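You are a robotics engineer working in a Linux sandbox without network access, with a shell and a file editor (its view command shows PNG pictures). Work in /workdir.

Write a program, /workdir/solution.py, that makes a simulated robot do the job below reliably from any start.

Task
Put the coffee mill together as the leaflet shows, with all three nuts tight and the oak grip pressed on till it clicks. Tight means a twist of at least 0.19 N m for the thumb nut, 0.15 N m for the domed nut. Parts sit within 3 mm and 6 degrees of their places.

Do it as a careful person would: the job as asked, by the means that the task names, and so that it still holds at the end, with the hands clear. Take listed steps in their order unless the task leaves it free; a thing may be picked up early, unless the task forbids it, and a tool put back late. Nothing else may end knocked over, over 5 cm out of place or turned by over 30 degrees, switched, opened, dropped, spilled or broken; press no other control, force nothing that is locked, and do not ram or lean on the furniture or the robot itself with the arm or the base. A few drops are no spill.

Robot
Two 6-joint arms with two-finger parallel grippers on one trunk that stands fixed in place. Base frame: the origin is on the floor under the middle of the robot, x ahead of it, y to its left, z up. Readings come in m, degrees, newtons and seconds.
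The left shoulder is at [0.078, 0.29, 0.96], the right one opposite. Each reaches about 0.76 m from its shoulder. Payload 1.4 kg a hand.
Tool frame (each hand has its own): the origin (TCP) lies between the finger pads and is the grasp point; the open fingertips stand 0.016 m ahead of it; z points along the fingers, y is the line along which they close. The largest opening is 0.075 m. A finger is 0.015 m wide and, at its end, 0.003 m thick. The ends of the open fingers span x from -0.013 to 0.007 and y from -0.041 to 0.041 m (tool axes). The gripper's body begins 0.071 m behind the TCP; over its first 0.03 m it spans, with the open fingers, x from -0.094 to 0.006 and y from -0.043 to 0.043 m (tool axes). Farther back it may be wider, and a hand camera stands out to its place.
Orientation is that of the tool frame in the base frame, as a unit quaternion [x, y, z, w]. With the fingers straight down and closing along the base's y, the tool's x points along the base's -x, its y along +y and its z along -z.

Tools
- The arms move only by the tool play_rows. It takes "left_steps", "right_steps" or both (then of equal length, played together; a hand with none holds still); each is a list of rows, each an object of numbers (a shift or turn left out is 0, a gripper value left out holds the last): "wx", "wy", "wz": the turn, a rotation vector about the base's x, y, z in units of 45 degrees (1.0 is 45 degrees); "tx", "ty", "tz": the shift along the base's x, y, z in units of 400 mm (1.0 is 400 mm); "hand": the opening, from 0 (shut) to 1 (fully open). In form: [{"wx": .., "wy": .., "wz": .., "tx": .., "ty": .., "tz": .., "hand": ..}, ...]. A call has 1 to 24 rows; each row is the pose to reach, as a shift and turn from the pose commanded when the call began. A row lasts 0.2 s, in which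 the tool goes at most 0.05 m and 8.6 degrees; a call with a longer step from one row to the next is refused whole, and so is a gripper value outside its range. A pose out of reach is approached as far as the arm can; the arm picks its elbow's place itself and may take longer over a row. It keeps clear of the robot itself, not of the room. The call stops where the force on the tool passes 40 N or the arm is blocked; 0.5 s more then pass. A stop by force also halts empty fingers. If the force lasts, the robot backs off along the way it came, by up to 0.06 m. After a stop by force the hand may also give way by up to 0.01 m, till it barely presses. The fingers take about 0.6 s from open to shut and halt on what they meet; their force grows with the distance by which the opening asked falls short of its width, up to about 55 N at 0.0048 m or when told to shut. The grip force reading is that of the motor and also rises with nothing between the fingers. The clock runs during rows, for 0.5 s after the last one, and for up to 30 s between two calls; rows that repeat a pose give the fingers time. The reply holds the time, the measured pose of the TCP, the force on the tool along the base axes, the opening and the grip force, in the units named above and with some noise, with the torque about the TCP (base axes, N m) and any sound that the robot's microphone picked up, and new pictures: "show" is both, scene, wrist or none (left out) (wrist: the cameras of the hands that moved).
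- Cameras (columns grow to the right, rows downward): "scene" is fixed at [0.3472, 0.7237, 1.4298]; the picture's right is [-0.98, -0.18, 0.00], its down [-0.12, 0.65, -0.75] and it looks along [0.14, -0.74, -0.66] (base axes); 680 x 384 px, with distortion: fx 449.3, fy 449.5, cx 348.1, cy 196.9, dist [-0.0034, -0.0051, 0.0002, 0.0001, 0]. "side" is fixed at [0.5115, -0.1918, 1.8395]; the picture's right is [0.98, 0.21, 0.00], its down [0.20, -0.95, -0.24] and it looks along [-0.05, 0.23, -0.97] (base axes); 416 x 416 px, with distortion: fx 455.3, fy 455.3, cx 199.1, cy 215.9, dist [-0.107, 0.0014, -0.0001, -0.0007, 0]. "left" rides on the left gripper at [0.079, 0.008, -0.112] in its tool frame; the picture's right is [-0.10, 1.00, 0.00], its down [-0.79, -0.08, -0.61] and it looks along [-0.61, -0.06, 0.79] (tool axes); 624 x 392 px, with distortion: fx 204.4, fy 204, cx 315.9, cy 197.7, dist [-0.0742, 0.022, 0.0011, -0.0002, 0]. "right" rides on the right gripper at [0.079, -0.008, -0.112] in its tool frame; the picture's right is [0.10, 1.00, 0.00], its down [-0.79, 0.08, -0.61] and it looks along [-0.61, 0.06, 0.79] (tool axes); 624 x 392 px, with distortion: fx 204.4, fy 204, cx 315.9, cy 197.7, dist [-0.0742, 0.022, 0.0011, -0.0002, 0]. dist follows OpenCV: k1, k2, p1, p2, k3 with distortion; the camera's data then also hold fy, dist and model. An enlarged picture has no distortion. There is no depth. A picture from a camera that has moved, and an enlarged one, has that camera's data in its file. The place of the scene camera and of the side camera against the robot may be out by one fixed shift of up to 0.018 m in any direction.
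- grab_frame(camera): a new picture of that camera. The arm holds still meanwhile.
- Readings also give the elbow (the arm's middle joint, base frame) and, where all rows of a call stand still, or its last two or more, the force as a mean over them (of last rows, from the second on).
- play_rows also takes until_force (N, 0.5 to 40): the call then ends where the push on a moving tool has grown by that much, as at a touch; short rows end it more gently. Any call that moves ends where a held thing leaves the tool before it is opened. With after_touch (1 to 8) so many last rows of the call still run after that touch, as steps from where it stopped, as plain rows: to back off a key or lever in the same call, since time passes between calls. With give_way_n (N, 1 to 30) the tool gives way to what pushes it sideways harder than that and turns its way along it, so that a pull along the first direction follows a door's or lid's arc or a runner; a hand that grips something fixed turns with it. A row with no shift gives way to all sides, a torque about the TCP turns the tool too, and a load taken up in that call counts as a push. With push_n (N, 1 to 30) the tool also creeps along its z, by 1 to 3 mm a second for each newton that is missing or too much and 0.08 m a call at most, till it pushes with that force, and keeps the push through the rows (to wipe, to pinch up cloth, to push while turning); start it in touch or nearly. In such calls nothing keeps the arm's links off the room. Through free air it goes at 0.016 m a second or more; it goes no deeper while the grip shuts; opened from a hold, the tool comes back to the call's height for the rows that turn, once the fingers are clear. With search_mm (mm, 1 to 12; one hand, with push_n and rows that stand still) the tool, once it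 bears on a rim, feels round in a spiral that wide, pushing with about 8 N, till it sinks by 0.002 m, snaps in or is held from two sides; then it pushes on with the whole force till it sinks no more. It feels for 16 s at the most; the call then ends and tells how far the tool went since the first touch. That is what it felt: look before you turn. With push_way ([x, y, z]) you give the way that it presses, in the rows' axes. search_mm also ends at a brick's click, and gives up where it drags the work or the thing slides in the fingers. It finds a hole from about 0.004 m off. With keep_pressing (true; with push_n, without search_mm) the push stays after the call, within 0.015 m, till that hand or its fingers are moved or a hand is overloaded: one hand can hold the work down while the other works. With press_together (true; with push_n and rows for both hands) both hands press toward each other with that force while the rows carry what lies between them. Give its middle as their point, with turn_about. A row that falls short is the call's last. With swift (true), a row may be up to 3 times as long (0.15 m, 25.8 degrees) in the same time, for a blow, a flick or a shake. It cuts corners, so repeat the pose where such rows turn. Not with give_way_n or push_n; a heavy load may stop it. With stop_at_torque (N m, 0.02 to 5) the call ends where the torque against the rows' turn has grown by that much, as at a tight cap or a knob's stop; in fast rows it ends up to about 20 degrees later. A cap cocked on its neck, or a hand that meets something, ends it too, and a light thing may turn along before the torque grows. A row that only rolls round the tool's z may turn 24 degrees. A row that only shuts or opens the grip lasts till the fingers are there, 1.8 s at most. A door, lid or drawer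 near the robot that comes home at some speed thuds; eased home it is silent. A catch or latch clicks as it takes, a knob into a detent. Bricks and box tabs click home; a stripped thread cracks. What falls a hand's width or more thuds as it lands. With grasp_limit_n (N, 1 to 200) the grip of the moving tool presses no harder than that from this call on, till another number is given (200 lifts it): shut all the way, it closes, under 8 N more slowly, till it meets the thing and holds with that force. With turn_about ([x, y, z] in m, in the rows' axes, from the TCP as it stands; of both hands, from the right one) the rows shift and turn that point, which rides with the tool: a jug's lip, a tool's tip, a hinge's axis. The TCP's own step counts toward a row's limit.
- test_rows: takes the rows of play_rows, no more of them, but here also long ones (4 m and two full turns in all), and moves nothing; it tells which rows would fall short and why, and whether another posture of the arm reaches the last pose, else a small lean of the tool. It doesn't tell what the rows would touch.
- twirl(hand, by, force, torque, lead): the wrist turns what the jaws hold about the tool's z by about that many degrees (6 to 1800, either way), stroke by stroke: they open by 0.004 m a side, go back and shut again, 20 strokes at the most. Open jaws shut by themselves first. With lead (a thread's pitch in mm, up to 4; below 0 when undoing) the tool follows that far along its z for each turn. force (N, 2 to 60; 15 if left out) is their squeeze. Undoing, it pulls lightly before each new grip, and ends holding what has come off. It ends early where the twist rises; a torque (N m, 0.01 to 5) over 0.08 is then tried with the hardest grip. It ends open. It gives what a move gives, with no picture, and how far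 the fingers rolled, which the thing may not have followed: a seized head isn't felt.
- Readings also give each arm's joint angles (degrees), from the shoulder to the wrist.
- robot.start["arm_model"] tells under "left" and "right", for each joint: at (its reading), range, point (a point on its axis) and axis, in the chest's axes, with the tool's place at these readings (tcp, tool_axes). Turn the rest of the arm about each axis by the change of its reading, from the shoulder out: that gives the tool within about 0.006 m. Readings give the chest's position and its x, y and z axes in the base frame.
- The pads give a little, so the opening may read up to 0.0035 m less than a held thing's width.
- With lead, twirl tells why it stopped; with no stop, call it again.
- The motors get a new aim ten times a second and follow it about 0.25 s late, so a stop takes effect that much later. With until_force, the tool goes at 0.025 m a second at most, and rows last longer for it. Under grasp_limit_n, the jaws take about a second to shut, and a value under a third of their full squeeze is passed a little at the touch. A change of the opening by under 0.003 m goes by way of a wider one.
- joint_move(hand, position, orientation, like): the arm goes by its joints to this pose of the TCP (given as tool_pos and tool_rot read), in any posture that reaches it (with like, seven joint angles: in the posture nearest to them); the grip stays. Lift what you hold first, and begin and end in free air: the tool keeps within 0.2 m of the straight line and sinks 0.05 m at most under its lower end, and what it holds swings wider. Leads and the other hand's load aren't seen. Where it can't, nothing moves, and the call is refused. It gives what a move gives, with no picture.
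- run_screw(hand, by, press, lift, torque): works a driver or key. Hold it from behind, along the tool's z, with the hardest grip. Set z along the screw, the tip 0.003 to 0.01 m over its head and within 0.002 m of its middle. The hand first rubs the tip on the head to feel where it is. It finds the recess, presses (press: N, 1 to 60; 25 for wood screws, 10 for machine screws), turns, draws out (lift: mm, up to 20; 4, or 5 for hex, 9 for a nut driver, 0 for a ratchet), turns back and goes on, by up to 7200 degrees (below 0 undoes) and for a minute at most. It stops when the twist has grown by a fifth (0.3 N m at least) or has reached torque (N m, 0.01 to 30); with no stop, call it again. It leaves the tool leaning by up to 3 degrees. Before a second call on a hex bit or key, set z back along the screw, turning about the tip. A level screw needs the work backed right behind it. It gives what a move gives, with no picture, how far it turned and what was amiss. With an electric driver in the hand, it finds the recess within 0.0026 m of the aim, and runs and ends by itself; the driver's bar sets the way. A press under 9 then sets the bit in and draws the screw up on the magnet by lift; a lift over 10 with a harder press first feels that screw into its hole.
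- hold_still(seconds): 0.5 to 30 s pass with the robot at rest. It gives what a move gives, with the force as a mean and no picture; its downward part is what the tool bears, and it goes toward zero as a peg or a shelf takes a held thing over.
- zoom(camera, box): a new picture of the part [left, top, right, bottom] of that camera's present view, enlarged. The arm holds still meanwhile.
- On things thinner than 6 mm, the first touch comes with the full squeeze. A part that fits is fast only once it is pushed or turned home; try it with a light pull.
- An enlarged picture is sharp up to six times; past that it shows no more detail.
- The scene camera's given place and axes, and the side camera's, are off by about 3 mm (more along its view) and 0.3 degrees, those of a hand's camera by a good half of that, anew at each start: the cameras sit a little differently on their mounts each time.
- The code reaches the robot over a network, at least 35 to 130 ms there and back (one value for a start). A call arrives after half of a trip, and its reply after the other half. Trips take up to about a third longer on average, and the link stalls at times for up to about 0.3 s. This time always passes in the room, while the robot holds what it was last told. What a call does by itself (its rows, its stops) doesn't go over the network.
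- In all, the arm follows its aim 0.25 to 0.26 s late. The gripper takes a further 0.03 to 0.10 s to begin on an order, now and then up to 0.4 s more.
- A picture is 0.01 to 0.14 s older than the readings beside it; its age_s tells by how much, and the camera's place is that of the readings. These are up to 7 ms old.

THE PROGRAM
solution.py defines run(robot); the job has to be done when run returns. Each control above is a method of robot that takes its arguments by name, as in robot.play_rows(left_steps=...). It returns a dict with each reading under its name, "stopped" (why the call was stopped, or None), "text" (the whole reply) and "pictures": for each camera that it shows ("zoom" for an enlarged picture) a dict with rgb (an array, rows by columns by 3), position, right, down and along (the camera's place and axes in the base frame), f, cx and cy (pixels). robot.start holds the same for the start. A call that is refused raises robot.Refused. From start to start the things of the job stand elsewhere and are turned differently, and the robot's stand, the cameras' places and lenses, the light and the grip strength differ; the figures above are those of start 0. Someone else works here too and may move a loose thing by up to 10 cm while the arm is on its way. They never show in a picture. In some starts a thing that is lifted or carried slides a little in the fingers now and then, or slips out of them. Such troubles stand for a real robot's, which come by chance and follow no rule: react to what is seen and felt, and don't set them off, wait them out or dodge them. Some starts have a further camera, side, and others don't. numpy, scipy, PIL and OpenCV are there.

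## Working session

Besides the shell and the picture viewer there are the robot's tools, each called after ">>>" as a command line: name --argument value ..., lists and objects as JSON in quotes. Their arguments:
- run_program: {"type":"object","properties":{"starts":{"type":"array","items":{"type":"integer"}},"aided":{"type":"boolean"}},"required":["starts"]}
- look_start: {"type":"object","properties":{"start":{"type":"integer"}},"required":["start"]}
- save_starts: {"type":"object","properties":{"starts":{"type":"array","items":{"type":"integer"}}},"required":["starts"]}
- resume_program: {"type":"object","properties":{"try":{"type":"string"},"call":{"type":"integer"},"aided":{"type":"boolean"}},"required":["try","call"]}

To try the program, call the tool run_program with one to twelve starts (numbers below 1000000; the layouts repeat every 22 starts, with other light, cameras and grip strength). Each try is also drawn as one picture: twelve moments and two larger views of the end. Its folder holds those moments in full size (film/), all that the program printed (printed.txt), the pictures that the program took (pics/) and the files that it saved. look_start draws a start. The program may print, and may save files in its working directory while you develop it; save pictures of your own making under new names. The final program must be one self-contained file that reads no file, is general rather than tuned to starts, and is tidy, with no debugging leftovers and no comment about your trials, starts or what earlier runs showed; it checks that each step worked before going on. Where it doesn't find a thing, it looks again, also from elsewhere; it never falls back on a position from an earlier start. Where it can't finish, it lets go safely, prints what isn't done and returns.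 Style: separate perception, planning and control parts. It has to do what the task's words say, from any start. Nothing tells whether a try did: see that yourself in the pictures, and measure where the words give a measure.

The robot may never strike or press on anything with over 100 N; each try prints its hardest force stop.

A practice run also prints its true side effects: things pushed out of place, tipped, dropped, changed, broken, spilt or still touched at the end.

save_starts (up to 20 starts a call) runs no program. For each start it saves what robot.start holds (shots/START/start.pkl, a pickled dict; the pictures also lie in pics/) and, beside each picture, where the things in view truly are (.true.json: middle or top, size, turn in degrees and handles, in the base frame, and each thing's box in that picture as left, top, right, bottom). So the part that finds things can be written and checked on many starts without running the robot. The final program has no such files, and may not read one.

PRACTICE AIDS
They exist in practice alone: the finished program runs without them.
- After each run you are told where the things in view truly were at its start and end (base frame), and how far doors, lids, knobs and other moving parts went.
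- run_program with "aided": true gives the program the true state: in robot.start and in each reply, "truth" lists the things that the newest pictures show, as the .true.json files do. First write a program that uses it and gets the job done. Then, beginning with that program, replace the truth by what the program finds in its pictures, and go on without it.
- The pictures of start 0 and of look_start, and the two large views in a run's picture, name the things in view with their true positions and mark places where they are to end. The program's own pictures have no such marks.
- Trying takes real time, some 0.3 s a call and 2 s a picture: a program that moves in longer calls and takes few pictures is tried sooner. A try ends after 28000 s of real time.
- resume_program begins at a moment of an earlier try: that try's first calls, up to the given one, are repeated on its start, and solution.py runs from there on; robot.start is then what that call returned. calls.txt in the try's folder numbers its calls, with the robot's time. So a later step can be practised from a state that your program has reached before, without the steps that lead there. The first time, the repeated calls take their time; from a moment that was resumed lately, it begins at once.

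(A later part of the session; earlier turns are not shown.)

```bash
cd /workdir; cat src/i_skills.py
```

```text
from h_arm import *


# ======================================================================================
# Control: skills
# ======================================================================================

def surround(bodies, margin):
    corners = np.concatenate([body.pose(body.shape.corners[::3]) for body in bodies])
    return np.concatenate([corners + way for way in margin * np.r_[np.eye(3), -np.eye(3)]])


class Worker:
    """What the arms can do with the things of a scene. One arm works while the other is parked."""

    SURE, FAINT = 0.4, 0.26
    PECKS = np.array([(0, 0), (0, 0), (1, 0), (-0.5, 0.9), (-0.5, -0.9), (0, 0), (0, 0)]) * MM
    DRAWER_RISES, REAR = np.array([1.2, 2.2, 0.4, 3]) * MM, (0, 0.116, 0)
    SQUARE_TURNS = np.array([0, 0, 14, -14, 28, -28, 44]) * DEG

    def __init__(self, arms, scene):
        self.arms, self.scene, self.planner = arms, scene, Planner(scene, arms)

    # ---- Looking ----

    def idle(self, arm):
        return self.arms[1 - self.arms.index(arm)]

    def sight(self, arm, bodies, cov, margin, view=None):
        view = view or arm.look(surround(bodies, margin))
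        fit = Fit(bodies, cov, [CHEST, *self.scene.without(*bodies)]).locate(view)
        trace(view, fit, bodies[0].kind.name)
        return fit

    def side_view(self, arm, thing):
        """A picture of a thing at the mill from the idle arm, put in place by the mill; or None."""
        other, box = self.idle(arm), self.scene.box
        goal = self.planner.lookout(other, arm)
        if np.abs(other.q - goal).max() > 8 * DEG:
            self.travel(other, goal, Arm.WIDEST)
        lid = box.pose([(x, y, LID * MM) for x in (-0.07, 0.07) for y in (-0.07, 0.07)])
        view = other.look(np.r_[surround([thing], 0.03), lid])
        view.riders += gripper(arm.tool, arm.opening)
        fit = self.sight(other, [part for part in self.scene.mill if part is not thing], spread(4, 0.3), 0, view)
        view.move_to(box.pose @ fit.pose.inv() @ view.pose)
        return view if fit.quality > self.SURE else None

    def sight_twice(self, arm, thing, cov):
        """Fit a thing at the mill to the pictures of both arms: one alone tells its depth poorly."""
        near = arm.look(surround([thing], 0.008))
        fit = self.sight(arm, [thing], cov, 0, near)
        side = self.side_view(arm, thing)
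        if side is None or fit.quality < self.SURE:
            return fit
        ray = unit(fit.pose(thing.shape.centre) - near.pose.p)
        doubt = spread(0.5, 1.5) + block_diag(np.outer(ray, ray) * (3 * MM) ** 2, np.zeros((3, 3)))
        fits = [Fit([Body(thing.shape, fit.pose)], doubt, fit.others) for _ in range(3)]
        fits[1].pose = fit.pose.moved(ray * (ray @ (fits[2].slide(side).pose.p - fit.pose.p)))
        both = max((start.refine([near, side], 3, 3) for start in fits), key=lambda both: both.merit)
        trace(side, both, 'both')
        return both if both.quality > self.SURE else fit

    def watch(self, arm, thing, slack):
        """Look at a thing at rest, which lies within about the slack (mm) of its supposed place, unless it is hidden."""
        if thing is self.scene.box:
            return self.watch_mill(arm, slack)

        def located(guess):
            sway = min(4, 3 * MM / thing.shape.radius / DEG) if thing.kind.upset(guess.pose) else 0.4
            return Fit([guess], spread([doubt, doubt, slack / 2], [sway, sway, doubt]), [CHEST, *self.scene.without(thing)]).locate(view)

        for doubt in (slack, slack + 6):
            view = arm.look(surround([thing, *thing.rivals], 3 * doubt * MM))
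            if view.sees(thing.pose(thing.shape.skin), self.scene.without(thing)).mean() < 0.25:
                return
            fit, _ = max(((located(guess), guess.merit) for guess in (thing, *thing.rivals)), key=lambda pair: pair[0].quality + pair[1])
            trace(view, fit, thing.kind.name)
            colour = off_colour(fit.pose(thing.shape.skin), COLOURS[thing.kind], [view], [*fit.bodies, *fit.others])
            log('  colour', colour)
            if fit.quality > self.SURE + 0.1 * (doubt == slack) and colour < 6:
                thing.pose, thing.rivals = fit.pose, ()
                return
            arm.wait()
        if self.scene.doubts(thing) < 2:
            raise Lost(thing)

    def watch_mill(self, arm, slack, points=np.zeros((0, 3))):
        """Look at the mill, in a picture that also shows the points. Returns that view."""
        for doubt in (slack, 8, 25):
            view = arm.look(np.r_[surround(self.scene.mill, doubt * MM), points])
            fit = self.sight(arm, [part for part in self.scene.mill if part.kind not in (CRANK, GRIP)],
                             spread(doubt, [0.4 + doubt / 12] * 2 + [doubt / 2]), 0, view)
            if fit.quality > self.SURE + 0.1:
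                self.scene.move_mill(fit.pose)
                return view
            arm.wait()
        raise Lost(self.scene.box)

    def watch_load(self, arm, at_mill=False):
        """See how the load sits in the fingers; it may have slid. Returns whether it was seen."""
        thing, fits = arm.load, []
        for shift, turn in (([1.5, 1, 1.5], [1.5, 3, 1.5]), ([5, 1, 5], [3, 12, 3])):
            cov = spread(shift, turn, arm.tool.R, thing.pose.p - arm.tool.p)
            fits.append(self.sight_twice(arm, thing, cov) if at_mill else self.sight(arm, [thing], cov, 0.005 + 2 * shift[0] * MM))
            if fits[0].quality > 0.55:
                break
        fit = fits[-1] if fits[-1].quality > fits[0].quality + 0.05 else fits[0]
        if fit.quality > self.SURE:
            thing.pose, arm.hold = fit.pose, arm.tool.inv() @ fit.pose
        return fit.quality > self.SURE

    def check_load(self, arm, at_mill=False):
        if not self.watch_load(arm, at_mill):
            raise Trouble(f"the {arm.load.kind.name} is not seen in the fingers")

    # ---- Travelling ----

    def travel(self, arm, goal, opening=None, least=None):
        load = arm.load and arm.hold(arm.load.shape.skin)
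        least = least or (0.03 if arm.load else 0.06)
        for _ in range(3):
            path = route(arm, goal, max(opening or 0, arm.opening), self.planner.relief(arm.load), load, least)
            stop = arm.play(path, opening)
            status(arm, 'travel')
            if stop != Arm.SHORT:
                break
        if stop:
            raise Trouble(f"the {arm.side} arm was stopped: {stop}")

    def park(self, arm):
        goal = arm.station(PARK)
        if norm(arm.tool.p - arm.calibration.tool(goal).p) > 0.03:
            self.travel(arm, goal)

    def reach(self, arm, tool, opening=None):
        goal = arm.calibration.joints(tool)
        if goal is None:
            raise Trouble(f"the {arm.side} arm does not reach")
        self.park(self.idle(arm))
        try:
            self.travel(arm, goal, opening)
        except Trouble as trouble:
            if not isinstance(trouble, Lost):
                self.planner.shun(arm, tool, 0.11)
            raise

    # ---- Taking and leaving ----

    def close_on(self, move):
        """Put the fingers round a thing and shut them."""
        arm, thing, grasp = move.arm, move.thing, move.grasp
        thing.pose = move.start
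        back = standoff(thing, thing.pose @ grasp.tool)
        self.reach(arm, (thing.pose @ grasp.tool).moved(back), grasp.width + SPARE)
        self.watch(arm, thing, 4)
        if norm(move.start.step_to(thing.pose) * [1, 1, 1, 0.03, 0.03, 0.05]) > 0.01:
            raise Trouble(f"the {thing.kind.name} has moved")
        tool = thing.pose @ grasp.tool
        arm.line(tool.moved(back), tool.moved(unit(back) * max(norm(back) - 0.016, 0.012)), pace=0.015)
        self.watch(arm, thing, 1.5)
        arm.settle(thing.pose @ grasp.tool, 1.7 * MM, 0.008)
        log('  off', (arm.tool.inv() @ thing.pose @ grasp.tool).p / MM)
        hold = arm.tool.inv() @ thing.pose
        arm.grip(0, thing.kind.squeeze)
        status(arm, 'grip')
        if abs(arm.opening + 1.5 * MM - grasp.width) > max(4 * MM, 0.25 * grasp.width * grasp.rough):
            self.planner.shun(arm, arm.tool)
            self.let_go(arm, thing, grasp.width + SPARE)
            raise Lost(thing)
        arm.load, arm.hold, arm.origin, arm.width = thing, hold, thing.pose, arm.opening

    def take(self, move):
        arm, thing = move.arm, move.thing
        self.close_on(move)
        arm.line(*[arm.wanted.moved(shift) for shift in self.planner.lift_off(thing)], pace=0.01)
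        status(arm, 'lift')
        self.check_load(arm)

    def let_go(self, arm, thing, opening, back=None):
        arm.load = None
        arm.grip(opening)
        arm.lose_aim()
        arm.line(arm.tool.moved(standoff(thing, arm.tool) if back is None else back), pace=0.015)

    def leave(self, move):
        """Put the load down on the table."""
        arm, thing = move.arm, move.thing
        self.reach(arm, move.end.moved(0.023 * UP) @ arm.hold.inv())
        self.watch_load(arm)
        arm.line(move.end.moved(0.004 * UP) @ arm.hold.inv(), pace=0.01)
        arm.line(move.end.moved(-0.004 * UP) @ arm.hold.inv(), pace=0.003, touching=True)
        status(arm, 'down')
        self.let_go(arm, thing, move.grasp.width + SPARE)
        thing.pose = self.scene.on_table(thing)
        self.watch(arm, thing, 2)
        thing.pose = self.scene.on_table(thing)

    def rake(self, move):
        """Press the shut fingertips on a thing and draw it over the table."""
        arm, thing, shift = move.arm, move.thing, move.end.p - move.start.p

        def at(up):
            return (thing.pose @ move.grasp.tool).moved(up * UP)

        self.planner.shun(arm, at(0))
        self.reach(arm, at(0.025), 0)
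        self.watch(arm, thing, 4)
        arm.line(at(0.01), pace=0.01)
        self.watch(arm, thing, 1.5)
        arm.settle(at(0.004), 1.5 * MM, 0.005)
        arm.line(at(-0.014), pace=0.004, touching=True)
        status(arm, 'pressed')
        arm.line(at(-0.014).moved(shift), pace=0.005, touching=True)
        status(arm, 'raked')
        drawn = (arm.tool.p - at(0).p) * [1, 1, 0]
        thing.rivals = [Thing(thing.kind, thing.pose.moved(share * drawn), thing.merit - 0.05) for share in (0, 0.25, 0.5, 0.75)]
        thing.pose = thing.pose.moved(drawn)
        arm.lose_aim()
        arm.line(arm.tool.moved(0.03 * UP), pace=0.01)
        self.watch(arm, thing, 5)
        thing.pose = self.scene.on_table(thing)

    def shift(self, move):
        """Bring a thing to another place on the table."""
        log('SHIFT', move.thing.kind.name, move.cost, move.arm.side, 'rake' * int(move.grasp.width == 0), move.start.p, move.end.p,
            'lean', np.arccos(-(move.start @ move.grasp.tool).R[2, 2] * 0.99999) / DEG, 'tilt', move.end.tilt / DEG)
        if move.grasp.width == 0:
            self.rake(move)
        else:
            self.take(move)
            self.leave(move)

    def free_hand(self, arm):
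        """Put what the arm holds, if anything, on a free place of the table."""
        if arm.load:
            move = self.planner.setting_down(arm)
            if not move.arm:
                raise Trouble(f"there is no room to put the {arm.load.kind.name} down")
            self.leave(move)

    def lower(self, arm):
        """Let go of what the arm holds, if anything, on whatever lies beneath it."""
        if arm.load:
            heights, skin = self.planner.relief(arm.load).heights, arm.load.pose(arm.load.shape.skin)
            arm.line(arm.tool.moved(-UP * max((skin[:, 2] - heights[FLOOR.index(skin)]).min(), 0)), pace=0.01, touching=True)
            self.let_go(arm, arm.load, arm.opening + SPARE)

    def drag(self, move):
        """Slide the box over the table."""
        arm, box = move.arm, move.thing
        if not arm:
            raise Trouble("no hand can take hold of the box")
        self.close_on(move)
        start, step = box.pose, box.pose.step_to(move.end)
        try:
            arm.line(*[start.nudged(step * share).moved(0.002 * UP) @ arm.hold.inv() for share in np.linspace(0.1, 1, 10)],
                     pace=0.012, touching=True)
            arm.line(arm.wanted.nudged(box.pose.step_to(move.end) * [1, 1, 0, 0, 0, 1]), pace=0.006, touching=True)
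            status(arm, 'dragged')
        finally:
            self.let_go(arm, box, move.grasp.width + SPARE)
            self.scene.move_mill(BOX.settled(box.pose))
        self.watch_mill(arm, 3)
        log('  box off goal', box.pose.step_to(move.end) / np.repeat([MM, DEG], 3))

    # ---- Fitting ----

    def align(self, arm, place, within, point=(0, 0, 0)):
        """Bring the load to a pose in the box's frame, minding most a point of it."""
        thing, box, mark = arm.load, self.scene.box, Pose(point)
        for _ in range(8):
            miss = (thing.pose @ mark).step_to(box.pose @ place @ mark)
            log('  miss', miss / np.repeat([MM, DEG], 3))
            if norm(miss[3:]) > 1.6 * DEG or norm(miss[:3]) > 4 * MM:
                arm.line(box.pose @ place @ arm.hold.inv(), pace=0.005)
            elif norm(miss[:2]) > within:
                arm.nudge(thing.pose(point), miss[:3], miss[5])
            else:
                return

    def sink(self, arm, depth, pace):
        arm.line(arm.wanted.moved(-self.scene.box.pose.R[:, 2] * depth), pace=pace, touching=True)

    def height(self, thing):
        return self.scene.box.pose.local(thing.pose.p)[2]

    def thread(self, arm, place, gate, seat):
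        """Pass the load's foot through an opening; where it meets the rim, look again and try beside, or turned."""
        thing, box, aligned = arm.load, self.scene.box, place.R
        for attempt, (offset, turn) in enumerate(zip(self.PECKS, self.SQUARE_TURNS)):
            if gate == SQUARE * MM:
                offset, place.R = 0, rot_z(turn) @ aligned
            above = Pose([*place.p[:2] + offset, gate + 0.003], place.R)
            arm.line(box.pose @ above @ arm.hold.inv(), pace=0.006)
            self.watch_mill(arm, 1)
            if thing.kind is GRIP:
                place.p[:2] = self.watch_pin(arm)[:2]
                above.p[:2] = place.p[:2] + offset
            if attempt:
                self.check_load(arm, at_mill=True)
            self.align(arm, above, seat.play)
            self.sink(arm, self.height(thing) - max(gate - 0.008, seat.rest - 0.003), 0.002)
            short = self.height(thing) - gate
            status(arm, f'gate {short / MM:.1f} at {(box.pose.local(thing.pose.p) - place.p)[:2] / MM}')
            if short < -min(4 * MM, 0.55 * (gate - seat.rest)):
                return
            arm.line(arm.tool.moved(0.004 * UP), pace=0.004)
        self.planner.shun(arm, box.pose @ place @ arm.hold.inv())
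        arm.line(arm.tool.moved((seat.over + 0.014 - self.height(thing)) * UP), pace=0.006)
        raise Trouble(f"the {thing.kind.name} does not go in")

    def insert(self, move, seat):
        """Thread the load through its gates and leave it where it comes to rest."""
< truncated lines 314-342 >
... * MM:
            raise Trouble(f"the {thing.kind.name} is not in its place")
        self.scene.seated[seat] = thing

    def watch_square(self, arm):
        """See how the spindle's square stands."""
        spindle = self.scene.first(SPINDLE)
        top = Body(SPINDLE_TOP, spindle.pose)
        self.watch_mill(arm, 1)
        views = [view for view in (arm.look(surround([top], 0.008)), self.side_view(arm, top)) if view]
        turns = np.arange(0, 90, 7.5) * DEG
        fits = [[Fit([Body(SPINDLE_TOP, spindle.pose @ upright((0, 0, 0), turn))], spread(0.7, [0.5, 0.5, 0.5]),
                     self.scene.without(spindle)).locate(view) for view in views] for turn in turns]
        merits = np.array([np.mean([fit.quality for fit in pair]) for pair in fits])
        log('SQUARE', np.array([[fit.quality for fit in pair] for pair in fits]).T, (self.scene.box.pose.inv() @ spindle.pose).yaw / DEG)
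        for view, fit in zip(views, fits[merits.argmax()]): trace(view, fit, 'square')
        if merits.max() > merits[0] + 0.04:
            spindle.pose = spindle.pose @ upright((0, 0, 0), turns[merits.argmax()])

    def press(self, arm, seat):
        """Press the load down till it is heard to click; if it does not, lift it off again."""
        thing = arm.load
        for _ in range(10):
            self.sink(arm, 0.003, 0.002)
            status(arm, f'press {self.height(arm.load) / MM:.1f}')
            if arm.clicks:
                self.sink(arm, 0.003, 0.002)
                self.scene.seated[seat], arm.load = thing, None
                thing.pose = self.scene.first(CRANK).pose @ ON_PIN
                return
        arm.line(arm.tool.moved((seat.over + 0.014 - self.height(thing)) * UP), pace=0.006)
        raise Trouble(f"the {thing.kind.name} does not click")

    def inspect(self, arm, thing, place):
        """Measure how far a part lies from its place in the box's frame."""
        box, before = self.scene.box, self.scene.box.pose.inv() @ thing.pose
        self.watch_mill(arm, 2)
        thing.pose = box.pose @ before
        fits = []
        for shift in ([0.7, 0.7, 2], [2, 2, 10]):
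            fits.append(self.sight_twice(arm, thing, spread(shift, [1, 5 if thing.kind is CRANK else 1, 3], thing.pose.R)))
            if fits[-1].quality > self.SURE:
                break
        fit = fits[-1] if fits[-1].quality > self.SURE else fits[0]
        if fit.quality < self.FAINT:
            raise Lost(thing)
        thing.pose = fit.pose
        miss = place.step_to(box.pose.inv() @ thing.pose)
        log('  SEATED', thing.kind.name, miss / np.repeat([MM, DEG], 3))
        return miss

    def advance(self, arm, place, depths):
        """Carry the drawer on from a pose in the box's frame, step by step till it lags. Returns how far it got."""
        box, drawer = self.scene.box, arm.load
        for depth in depths:
            arm.line(box.pose @ place.moved([0, depth, 0]) @ arm.hold.inv(), pace=0.005)
            gone = box.pose.local(drawer.pose.p)[1] - place.p[1]
            status(arm, f'advance {depth / MM:.0f} rear {box.pose.local(drawer.pose(self.REAR)) / MM} front {box.pose.local(drawer.pose.p)[::2] / MM}')
            if gone < depth - 0.005:
                break
        return gone

    def slide_drawer(self, move):
        """Feel for the ledge of the box with the drawer's rear end, and slide it most of the way in just clear of that."""
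        arm, drawer, box = move.arm, move.thing, self.scene.box
        out = Planner.DRAWER_OUT
        over = Pose(out.p + 0.005 * UP, rot_x(-0.7 * DEG))
        self.reach(arm, box.pose @ over.moved([0, -0.004, 0.025]) @ arm.hold.inv())
        self.check_load(arm)
        self.watch_mill(arm, 3)
        for rise in self.DRAWER_RISES:
            arm.line(box.pose @ over @ arm.hold.inv(), pace=0.007)
            self.watch_mill(arm, 1)
            self.align(arm, over, 1.2 * MM, self.REAR)
            self.sink(arm, box.pose.local(drawer.pose(self.REAR))[2] - (LEDGE - 2.5) * MM, 0.003)
            status(arm, f'ledge {box.pose.local(drawer.pose(self.REAR)) / MM}')
            ledge = np.clip(box.pose.local(drawer.pose(self.REAR))[2], (LEDGE - 1) * MM, (LEDGE + 1.5) * MM)
            gone = self.advance(arm, Pose([*out.p[:2], ledge + rise]), np.array([0, 5, 11, 18, 28, 42, 60, 83]) * MM)
            if gone > 0.035:
                break
            self.check_load(arm)
        else:
            self.planner.shun(arm, box.pose @ Planner.DRAWER_IN @ arm.hold.inv())
            arm.line(box.pose @ over @ arm.hold.inv(), box.pose @ over.moved([0, -0.004, 0.01]) @ arm.hold.inv(), pace=0.007)
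            raise Trouble("the drawer does not enter the box")
        self.watch_mill(arm, 2)
        self.let_go(arm, drawer, move.grasp.width + 8 * MM, -0.05 * arm.tool.R[:, 2])
        drawer.pose = box.pose @ Pose([0, box.pose.local(drawer.pose.p)[1], out.p[2]])
        self.scene.seated[SEATS[0]] = drawer

    def push_drawer(self, drawer):
        """Push the drawer home by its knob, each time a little harder."""
        box, home = self.scene.box, SEATS[0].pose
        for beyond in (0.014, 0.02, 0.026, 0.032):
            clear = home.p[1] - box.pose.local(drawer.pose.p)[1] + 0.012
            move = self.planner.pushing(box.pose, self.planner.relief(drawer), clear)
            arm = move.arm
            if not arm:
                raise Trouble("no arm can push the drawer home")

            def at(out, up=0.0):
                return box.pose @ home.moved([0, -out, up]) @ move.grasp.tool

            self.reach(arm, at(clear, 0.05), 0)
            self.watch_mill(arm, 2)
            arm.line(at(clear), pace=0.012)
            arm.line(at(-beyond), pace=0.005, touching=True)
            status(arm, 'pushed')
            drawer.pose = box.pose @ home
            arm.line(at(0.012), at(0.012, 0.05), pace=0.015)
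            self.watch_mill(arm, 3)
            fit = self.sight(arm, [drawer], spread([0.7, 5, 0.7], 0.3, box.pose.R), 0.01)
            log('  DRAWER', home.step_to(box.pose.inv() @ fit.pose)[:3] / MM)
            if fit.quality > self.FAINT:
                drawer.pose = fit.pose
                if box.pose.local(drawer.pose.p)[1] > home.p[1] - 1.6 * MM:
                    return
        raise Trouble("the drawer is not home")

    # ---- Screwing ----

    def wind(self, arm, nut, azimuths):
        """Turn a nut through the azimuths with a light grip. Returns whether it met a twist."""
        arm.line(turning(nut, azimuths[0]), pace=0.01)
        arm.grip(0, 15)
        way = [turning(nut, azimuth, -0.6 * MM * k / len(azimuths)) for k, azimuth in enumerate(azimuths)]
        stop = arm.line(*way[1:], pace=0.08, swift=True, touching=True, stop_at_torque=0.12)
        status(arm, f'wound {self.height(nut) / MM:.1f} twist {arm.twist}')
        return bool(stop) or arm.twist > 0.15

    def wind_back(self, arm, nut, azimuths, to=None):
        """Open the fingers round a nut, and turn them to one of the azimuths, as a rule the first."""
        arm.grip(0.036)
        ends = wrap(np.array([azimuth_of(arm.tool), azimuths[0] if to is None else to]) - azimuths.mean()) + azimuths.mean()
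        arm.lose_aim()
        if arm.line(*[turning(nut, a) for a in np.linspace(*ends, 10)], pace=0.13, swift=True):
            raise Trouble(f"the {arm.side} hand does not get round the nut")

    def tighten(self, arm, nut, azimuths, twist):
        """Turn a nut that is down on in small steps with the hardest grip. Returns whether the twist was reached."""
        arm.line(turning(nut, azimuths[0]), pace=0.01)
        arm.grip(0)
        turned, strained, firm = 0.0, 0.0, 0
        while turned < azimuths[0] - azimuths[-1] and strained < 25 * DEG and firm < 2:
            step = (1.5 if arm.twist > 0.18 else 3) * DEG
            turned, strained = turned + step, strained + step * (arm.twist > 0.23)
            arm.line(turning(nut, azimuths[0] - turned), touching=True, rest=3)
            log('  twist', arm.twist, 'lag', arm.tool.step_to(arm.wanted)[5] / DEG, 'turned', turned / DEG)
            firm = firm + 1 if arm.twist > twist else 0
            if turned > 26 * DEG and arm.twist < 0.08:
                return False
        return firm > 1 or strained >= 25 * DEG

    def watch_nut(self, arm, nut, seat):
        """See the mill, and how far down its thread the nut has got."""
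        view = self.watch_mill(arm, 1.5)
        nut.pose = self.sight(arm, [nut], spread([0.1, 0.1, 1], 0.1, self.scene.box.pose.R), 0, view).pose
        nut.pose = nut.pose.moved(max(seat.pose.p[2] - self.height(nut), 0) * UP)

    def crank_at(self, turn, droop=0.0):
        return self.scene.box.pose @ Pose([0, 0, SHOULDER * MM], rot_z(turn) @ rot_y(droop))

    def watch_crank(self, arm):
        """See the mill, and which way its crank points. Returns the crank's turn in the box's frame."""
        crank, box = self.scene.first(CRANK), self.scene.box
        view = self.watch_mill(arm, 2, np.array([self.crank_at(a)([0.1, 0, 0.04]) for a in range(6)]))
        members = [(crank, Pose())] + [(thing, ON_PIN) for thing in self.scene.mill if thing.kind is GRIP]
        others = self.scene.without(*(thing for thing, _ in members))
        fits = [Fit([Body(thing.shape, self.crank_at(turn, droop) @ pose) for thing, pose in members],
                    spread(0.7, [0.5, 0.5, 3]), others).refine([view], 6, 3)
                for turn, droop in np.array([*product(range(0, 360, 4), (0, 8))]) * DEG]
        fit = max(fits, key=lambda fit: fit.quality * min(fit.shown, 60))
        trace(view, fit, 'crank')
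        if fit.quality < self.SURE:
            raise Trouble("the crank is not to be seen on the spindle")
        turn = (box.pose.inv() @ fit.pose).yaw
        for thing, pose in members:
            thing.pose = self.crank_at(turn) @ pose
        return turn

    def watch_pin(self, arm):
        """See where the tip of the crank's pin, or the grip on it, is in the box's frame."""
        end, box = self.scene.seated.get(SEATS[-1]) or self.scene.first(CRANK), self.scene.box
        if end.kind is CRANK:
            end.pose = self.crank_at((box.pose.inv() @ end.pose).yaw)
        fit = self.sight_twice(arm, end, spread(0.7, [0.5, 0.5, 2]) if end.kind is CRANK else spread([3, 3, 1], 0.5))
        if fit.quality > self.SURE:
            end.pose = fit.pose
        log('  pin', box.pose.local(end.pose([PIN * MM * (end.kind is CRANK), 0, 0.034])) / MM)
        return box.pose.local(end.pose([PIN * MM, 0, 0.034] if end.kind is CRANK else end.shape.centre))

    def hover(self, nut):
        """Bring a hand over a nut. Returns the arm, and the azimuths through which it can turn there."""
        arm, azimuths = self.planner.stroke(nut, self.planner.relief(nut))
        if len(azimuths) < 7:
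            raise Trouble(f"no arm can turn the {nut.kind.name}")
        log('HOVER', arm.side, azimuths[[0, -1]] / DEG)
        self.reach(arm, self.planner.over_nut(arm, nut, azimuths), 0.036)
        self.watch_mill(arm, 3)
        return arm, azimuths

    def descend(self, arm, nut):
        arm.line(turning(nut, azimuth_of(arm.tool)), pace=0.01)

    def rise(self, arm, nut, azimuths):
        over = self.planner.over_nut(arm, nut, azimuths)
        self.wind_back(arm, nut, azimuths, azimuth_of(over))
        arm.line(over, pace=0.015)

    def screw(self, nut, seat):
        """Run a nut down and tighten it. For the domed nut, the other hand keeps the crank from turning."""
        arm, azimuths = self.hover(nut)
        holder = self.idle(arm)
        self.descend(arm, nut)
        if nut.kind is DOME:
            azimuths = self.brace(holder, arm, azimuths)
        self.wind_back(arm, nut, azimuths)
        post = holder.tool
        for _ in range(500 // len(azimuths)):
            holder.read(arm.reply)
            if nut.kind is DOME and norm(holder.tool.p - post.p) > 6 * MM:
                log('  REBRACE', (holder.tool.p - post.p) / MM)
                holder.lose_aim()
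                holder.line(post, pace=0.005)
            self.watch_nut(arm, nut, seat)
            stiff = self.wind(arm, nut, azimuths)
            self.wind_back(arm, nut, azimuths)
            if stiff:
                self.watch_nut(arm, nut, seat)
                if self.height(nut) < seat.pose.p[2] + 3.5 * MM:
                    tight = self.tighten(arm, nut, azimuths, seat.twist)
                    self.wind_back(arm, nut, azimuths)
                    if tight:
                        break
        else:
            raise Trouble(f"the {nut.kind.name} does not get tight")
        self.watch_nut(arm, nut, seat)
        log('  TIGHT', self.height(nut) / MM)
        if nut.kind is DOME:
            holder.read(arm.reply)
            holder.lose_aim()
            holder.line(holder.tool.moved(-0.06 * holder.tool.R[:, 2]), pace=0.015)
            self.park(holder)
        self.rise(arm, nut, azimuths)

    def brace(self, arm, turner, azimuths):
        """Put an arm's shut fingers in the crank's way. Returns the azimuths left to the turning hand."""
        self.watch_crank(turner)
        move, left = self.planner.bracing(arm, turner, azimuths)
        if not move.arm:
            raise Trouble("no hand can hold the crank")
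        log('BRACE', move.cost, move.end.p, move.end.R[:, 2], move.end.R[:, 0], left[[0, -1]] / DEG)
        place = self.scene.box.pose.inv() @ move.end
        self.planner.shun(arm, move.end)
        self.wind_back(turner, self.scene.first(DOME), azimuths, left[len(left) // 2])
        mill = self.scene.box.pose
        self.travel(arm, arm.calibration.joints(move.end.moved(-0.06 * move.end.R[:, 2])), 0)
        self.watch_mill(arm, 3)
        arm.settle(self.scene.box.pose @ place, 2 * MM, 0.012)
        status(arm, 'braced')
        self.scene.move_mill(mill)
        return left

    def set_crank(self, within):
        """Turn the tight domed nut, and the crank with it, till the crank points along the bridge to within an angle."""
        nut = self.scene.first(DOME)
        arm, azimuths = self.hover(nut)
        for attempt in range(8):
            turn = self.watch_crank(arm)
            if abs(turn) < 20 * DEG and SEATS[-1] in self.scene.seated:
                turn = np.arctan2(*self.watch_pin(arm)[1::-1])
            log('  crank at', turn / DEG)
            if abs(turn) < within + attempt * 0.15 * DEG:
                return
            turn = min(turn % (2 * np.pi), azimuths[0] - azimuths[-1]) if abs(turn) > 20 * DEG else turn
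            first = azimuths.mean() + turn / 2
            self.park(self.idle(arm))
            self.descend(arm, nut)
            self.wind_back(arm, nut, azimuths, first)
            arm.grip(0, 15)
            arm.line(*[turning(nut, first - a) for a in np.linspace(0, turn, 10)[1:]], pace=0.03, touching=True)
            self.rise(arm, nut, azimuths)
        raise Trouble("the crank does not stay along the bridge")
```

```bash
cd /workdir; cat src/j_job.py; cat dev/rig.py
```

```text
from i_skills import *


# ======================================================================================
# Control: looking over the table
# ======================================================================================

class Surveyor:
    """Takes the hand cameras over the table to calibrate them and to find the parts."""

    STATIONS = np.array([(-10, 4, 88, 80, 0, 0), (-15, 30, 62, 82, -8, 60), (5, 38, 52, 82, 10, 95), (15, 28, 56, 76, 0, 0),
                         (28, 34, 60, 84, 0, -90), (45, 22, 72, 54, 5, 10), (50, 32, 62, 84, -5, 0), (62, 28, 62, 82, 12, -65),
                         (52, 4, 88, 82, -10, -30), (25, 0, 97, 70, 15, 40)])
    ELSEWHERE = np.array([-8, 4, -9, -5, 0, 15])
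    HALVES = ([32, 50, 312, 226], [312, 50, 592, 226])

    def __init__(self, arms):
        self.arms, self.shots = arms, []

    def pictures(self, arm):
        return [arm.look()] + [arm.zoom(half) for half in self.HALVES]

    def survey(self):
        """A first scene. Each further call adds pictures from elsewhere."""
        stations = self.STATIONS + self.ELSEWHERE * bool(self.shots)
        for arm in self.arms:
            arm.play([arm.station(PARK)], Arm.WIDEST)
        for arm in self.arms:
            for station in stations:
                arm.play([arm.station(station)])
                self.shots.append((arm.calibration, arm.q, self.pictures(arm)))
            arm.play([arm.station(PARK)])
        keep_survey(self.shots)
        adjustment = Adjustment(self.shots)
        views = [view for _, _, group in self.shots for view in group]
        things = Finder(views, BENCH, 5, np.ones(FLOOR.shape)).find_all([BOX, DRAWER, HOPPER, BRIDGE, CRANK, WHEEL, COLLAR, NUT, NUT])
        for thing in things:
            thing.pose = thing.kind.settled(thing.pose)
        adjustment.level(things)
        things = Finder(views, BENCH, 1.5, table_top(adjustment.views, things)).find_all(KIT)
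        compare(things)
        if not any(thing.kind is BOX for thing in things):
            raise Trouble("the box is not to be seen")
        self.shots = []
        return Scene(things, table_top(adjustment.views, things), strange_heights(adjustment.places[adjustment.sure], things))

    def outlooks(self, worker, way):
        """Arms and joints at which the hand is clear above the mill, those with the best view of a way first."""
        points = np.array([[*place[:2], TABLE + 0.01] + 0.02 * k * heading(2.4 * k)
                           for k in range(6) for place in np.linspace(way[0], way[-1], 4)])
        options = []
        for arm, station in product(self.arms, [*self.STATIONS, *self.STATIONS + self.ELSEWHERE]):
            q = lifted(arm, arm.station(station), TABLE + 0.26, hand_skin(75))[-1]
            view = View(arm.lens["rgb"], arm.lens["f"], (arm.lens["cx"], arm.lens["cy"]), arm.calibration.camera(q),
                        gripper(arm.calibration.tool(q), Arm.WIDEST))
            sharp = view.inside(view.project(points), 50).mean()
            options.append(((1 + sharp) * view.sees(points, worker.scene.things).mean() / norm(view.pose.p - points.mean(0)), arm, q))
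        return [(arm, q) for _, arm, q in sorted(options, key=lambda option: -option[0])]

    def search(self, worker, kinds, known, way, rounds=3):
        """Look for parts along a way, then from ever more outlooks over ever more of the table."""
        scene, outlooks, views, found = worker.scene, self.outlooks(worker, way), [], []
        low, high = np.min(way, axis=0)[:2], np.max(way, axis=0)[:2]
        for first, last, reach in ((0, 4, 0.15), (4, 9, 0.3), (9, 24, 1))[:rounds]:
            for arm, q in sorted(outlooks[first:last], key=lambda outlook: (outlook[0].side, outlook[1][0])):
                worker.park(worker.idle(arm))
                worker.travel(arm, q, Arm.WIDEST, least=0.24)
                views += self.pictures(arm)
            grid = Grid(np.clip(low - reach, BENCH.low, BENCH.high - 0.2), np.clip(high + reach, BENCH.low + 0.2, BENCH.high), BENCH.cell)
            seeker = Seeker(views, grid, scene)
            found = max(seeker.find_all(kinds, known), found, key=lambda things: sum(map(seeker.trust, things)))
            log('SEARCH', [kind.name for kind in kinds], np.array(way)[:, :2].ravel(), last, [(t.kind.name, t.centre, round(float(t.merit), 2), round(t.pose.tilt / DEG)) for t in found])
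            keep_views(views, kinds, known, grid)
            if sum(seeker.trust(thing) > (0.47 if thing.shape.radius > 0.04 else 0.58) for thing in found) == len(kinds):
                break
        return found


# ======================================================================================
# The job
# ======================================================================================

class Job:
    """The steps of the leaflet. Each can be begun anew after a trouble, from what is then known."""

    ATTEMPTS = 16

    def __init__(self, robot):
        self.arms = [Arm(robot, side) for side in SIDES]
        self.surveyor = Surveyor(self.arms)
        self.scene = self.worker = self.planner = None
        self.steps = [("find the parts", self.survey), ("make room for the work", self.make_room),
                      *((f"fit the {seat.kind.name}", partial(self.assemble, seat)) for seat in SEATS),
                      ("take the hands clear", self.withdraw)]

    def survey(self):
        self.scene = self.surveyor.survey()
        self.worker = Worker(self.arms, self.scene)
        self.planner = self.worker.planner

    def search(self, kinds, way, rounds=3):
        self.scene.adopt(self.surveyor.search(self.worker, kinds, self.scene.things, way, rounds))

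    def shift(self, thing, reserved=0, depth=2):
        """Bring a part to a handier place, or else something that hinders that. Returns whether anything was moved."""
        planner, relief = self.planner, self.planner.relief(thing)
        fixed = [other for other in planner.fixed() if other is not thing]
        bare = Relief(self.scene, fixed)

        def perform(move):
            if move.arm:
                self.worker.shift(move)
            return bool(move.arm)

        def make_way(move):
            cells = planner.trace(move) if move.arm and depth else np.zeros_like(planner.reserved)
            return any(self.shift(other, cells | reserved, depth - 1) for other in planner.in_the_way(cells) if other not in (thing, *fixed))

        return (perform(planner.shifting(thing, relief, reserved)) or make_way(cheapest(planner.takings(thing, bare)))
                or perform(planner.raking(thing, relief)) or make_way(planner.raking(thing, bare)))

    def clear(self, cells):
        for _ in range(20):
            things = [thing for thing in self.planner.in_the_way(cells) if thing not in self.planner.fixed()
                      and (thing.kind is not DRAWER or thing in self.planner.in_the_way(cells & Planner.TAKEN))]
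            if not things:
                return
            if not any(self.shift(thing, cells) for thing in things):
                break
        raise Trouble("the box's way cannot be cleared")

    def gather(self):
        """Fetch, as far as that can be done now, the parts that will be out of reach when their turn comes."""
        for thing in self.scene.loose():
            for _ in range(6 * (thing not in self.planner.fixed())):
                if cheapest(self.planner.takings(thing, self.planner.later(thing, False))).cost < 3.5 or not self.shift(thing):
                    break

    def make_room(self):
        """Slide the box to where both arms can work on it."""
        planner, box = self.planner, self.scene.box
        plan = planner.work_place()
        if plan.cost == NEVER:
            raise Trouble("there is no place where the arms can work on the box")
        log('work place', plan.cost, plan.arm and plan.arm.side, plan.end.p, plan.end.yaw / DEG, 'from', box.pose.p, box.pose.yaw / DEG)
        planner.site, planner.reserved = plan.end, planner.swept(plan.end)
        self.clear(planner.reserved | (planner.trace(plan) if plan.arm else 0))
        self.gather()
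        behind = [box.pose.p + [0.08, 0, 0]]
        if plan.arm:
            self.worker.drag(planner.dragging(plan.end, self.scene.loose()))
            if planner.workable(box.pose) == NEVER:
                raise Trouble("the box has not come to its place")
        planner.site, planner.reserved = None, planner.swept(box.pose)
        doubtful = self.scene.missing() + [thing.kind for thing in self.scene.loose() if thing.shape.radius < 0.04 and thing.merit < 0.7]
        if doubtful:
            self.search(doubtful, behind, 1)

    def fit(self, seat):
        """Bring a part into its seat."""
        scene, worker = self.scene, self.worker
        for _ in range(12):
            if seat in scene.seated:
                return
            if not scene.loose(seat.kind):
                self.search([seat.kind], [scene.box.pose.p])
            if not scene.loose(seat.kind):
                raise Trouble(f"the {seat.kind.name} is nowhere to be seen")
            for thing, pose in product(scene.loose(seat.kind), scene.vacancies(seat.kind)):
                miss = min(norm(pose.step_to(like) * [1, 1, 0.4, 0.02, 0.02, 0.02]) for like in thing.kind.alike(thing.pose))
                if miss < 3 * MM and seat.kind is not GRIP:
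                    scene.seated[seat] = thing
                    return
            move, seats = self.planner.next_move(seat)
            if not move.arm:
                if not any(self.shift(thing) for thing in scene.loose(seat.kind)):
                    break
            elif not seats:
                worker.shift(move)
            else:
                log('MOVE', seat.kind.name, move.cost, move.arm.side, move.start.p, 'lean', np.arccos(-(move.end @ move.grasp.tool).R[2, 2]) / DEG)
                worker.take(move)
                worker.slide_drawer(move) if seat.kind is DRAWER else worker.insert(move, seat)
        raise Lost(min(scene.loose(seat.kind), key=lambda thing: thing.merit), how="is out of reach")

    def assemble(self, seat):
        scene, worker = self.scene, self.worker
        if seat.kind in (DRAWER, SPACER) and seat not in scene.seated:
            self.gather()
        if seat.kind is DRAWER and seat not in scene.seated:
            self.clear(self.planner.reserved & Planner.LANE)
        if seat.kind is GRIP and seat not in scene.seated:
            worker.set_crank(4 * DEG)
        self.fit(seat)
        arm = min(self.arms, key=lambda arm: norm(arm.tool.p - scene.seated[seat].centre))
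        if seat.kind is DRAWER:
            worker.push_drawer(scene.seated[seat])
            self.planner.reserved[:] = 0
        elif seat.kind is COLLAR:
            worker.watch_square(arm)
        elif seat.kind is GRIP:
            worker.set_crank(0.9 * DEG)
        elif seat.twist:
            checkpoint(self)
            worker.screw(scene.seated[seat], seat)

    def withdraw(self):
        for arm in sorted(self.arms, key=lambda arm: -arm.tool.p[2]):
            self.worker.park(arm)

    def recover(self, trouble):
        """Empty the hands, and find again what was lost."""
        scene, worker = self.scene, self.worker
        lost = trouble.thing if isinstance(trouble, Lost) else None
        if lost and lost is not scene.box:
            scene.forget(lost)
        for arm in self.arms:
            worker.free_hand(arm)
        if lost is scene.box:
            for box in self.surveyor.search(worker, [BOX], scene.loose(RACK), trouble.way, 2):
                scene.move_mill(BOX.settled(box.pose))
        elif lost:
            self.search([lost.kind], trouble.way)

    def persist(self, step):
        """Try a step till it works. Returns the last trouble if it never does."""
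        trouble = None
        for _ in range(self.ATTEMPTS):
            try:
                if trouble and self.scene:
                    self.recover(trouble)
                return step()
            except FAULTS as error:
                trouble = error
                log('TROUBLE', error, '' if isinstance(error, Trouble) else __import__('traceback').format_exc())
                checkpoint(self)
        return trouble

    def give_up(self):
        """Leave nothing in the hands, and the hands clear as far as they can get."""
        for arm in self.arms if self.worker else ():
            for action in (self.worker.free_hand, self.worker.lower, self.worker.park):
                with suppress(*FAULTS):
                    action(arm)

    def run(self):
        while self.steps:
            trouble = self.persist(self.steps[0][1])
            if trouble:
                self.give_up()
                print(f"Stopped, as {trouble}. Not done: {', '.join(name for name, _ in self.steps)}.")
                return
            del self.steps[0]
            checkpoint(self)
        print("The mill is put together.")


def run(robot):
    Job(robot).run()
"""runs the job with debug hooks, checkpoints and (optionally) truth for the first detection"""
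import sys;sys.path[:0]=['/workdir/dev','/workdir/src']
import dbg,builtins,os,pickle,time,traceback
from j_job import *
import truth
from load import true_bodies
class Counted:
    def __init__(s,robot,n=0): s.r=robot;s.n=n;s.start=robot.start;s.Refused=robot.Refused;dbg.S.robot=s
    def __getattr__(s,k):
        f=getattr(s.r,k)
        def call(**kw):
            if time.time()-T0>LIMIT[1]: log('WALL');raise KeyboardInterrupt
            s.n+=1;r=f(**kw)
            if k=='play_rows':
                with open('plays.pkl','ab') as o: pickle.dump((s.n,kw,{a:b for a,b in r.items() if a!='pictures'}),o)
            return r
        return call
REG={k:v for k,v in globals().items() if isinstance(v,(Shape,Kind))};REG.update({f'F{k}':v for k,v in FINGERS.items()});REG.update({'shape '+k.name:k.shape for k in KINDS})
REG.update({f'seat{i}':s for i,s in enumerate(SEATS)})
REG['chest']=CHEST.shape;Shape.limbs=();Shape.wires=np.zeros((0,7))
IDS={id(v):k for k,v in REG.items()}
class P(pickle.Pickler):
    def persistent_id(s,o):
        return 'robot' if isinstance(o,Counted) else IDS.get(id(o))
def checkpoint(job):
    n=dbg.S.robot.n
    with open(f'state_{n}.pkl','wb') as f: P(f).dump(job)
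    done=18-len(job.steps);log('CHECKPOINT',n,'done',done,'cpu %.0f wall %.0f'%(time.process_time(),time.time()-T0))
    SAME.append(done)
    if done>=STOP[0] or SAME.count(done)>LIMIT[0]: raise KeyboardInterrupt
STOP=[99];SAME=[];LIMIT=[6,80*60];T0=time.time()
builtins.checkpoint=checkpoint
def unpickle(path,robot=None):
    class U(pickle.Unpickler):
        def persistent_load(s,k): return robot if k=='robot' else REG[k]
    return U(open(path,'rb')).load()
def restore(robot,folder,n): return unpickle(f'/workdir/runs/{folder}/state_{n}.pkl',Counted(robot,n))
def keep_survey(shots):
    raw=[(c.arm.side,q,[(v.rgb,v.f,v.centre) for v in vs]) for c,q,vs in shots]
    pickle.dump(dict(start=dbg.S.robot.start,raw=raw),open('survey.pkl','wb'))
def true_things(shots):
    keep_survey(shots)
    B=true_bodies(truth.things(int(os.getcwd().split('start')[-1])))
    s=[b for b in B if b.kind is SPINDLE][0]
    return B+[Thing(RACK,upright([*s.pose.p[:2],TABLE],s.pose.yaw)@Pose([.05,0,0]))]
def compare(things):
    B=true_bodies(truth.things(int(os.getcwd().split('start')[-1])));bad=[]
    for b in B:
        t=min([t for t in things if t.kind is b.kind],key=lambda t:norm(t.centre-b.centre),default=None)
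        if t is None or norm(t.centre-b.centre)>.01 or (b.kind.turns<3 and abs(wrap(t.pose.yaw-b.pose.yaw,2*np.pi/b.kind.turns))>.1): bad.append((b.kind.name,t and t.centre,b.centre))
    log('FOUND',len(things),'min merit',min(t.merit for t in things),'BAD',bad)
builtins.compare=compare
def keep_views(views,kinds,known,grid):
    with open(f'search_{dbg.S.robot.n}.pkl','wb') as f: P(f).dump(([(cv2.imencode('.jpg',v.rgb,[1,97])[1],v.f,v.centre,v.pose,v.riders) for v in views],kinds,known,grid))
builtins.keep_views=keep_views
builtins.true_things=true_things;builtins.keep_survey=keep_survey
def go(robot,resume=None,stop=99,then=None):
    job=restore(robot,*resume) if resume else Job(Counted(robot));STOP[0]=stop
    try:
        (then or Job.run)(job)
    except KeyboardInterrupt: pass
    except Exception:
        t=traceback.format_exc();log(t);print(t.strip().split("\n")[-1])
def replay(run,n):
    """(view, fit) of a traced look"""
    import glob
    d=glob.glob(f'/workdir/runs/{run}*')[0];out=[]
    for f in sorted(glob.glob(f'{d}/t/{n:04d}_*.pkl'),key=os.path.getmtime):
        png,f_,c,pose,riders,fit=unpickle(f);rgb=cv2.imdecode(png,1)
        out.append((View(rgb,f_,c,pose,riders),fit))
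    return out
```

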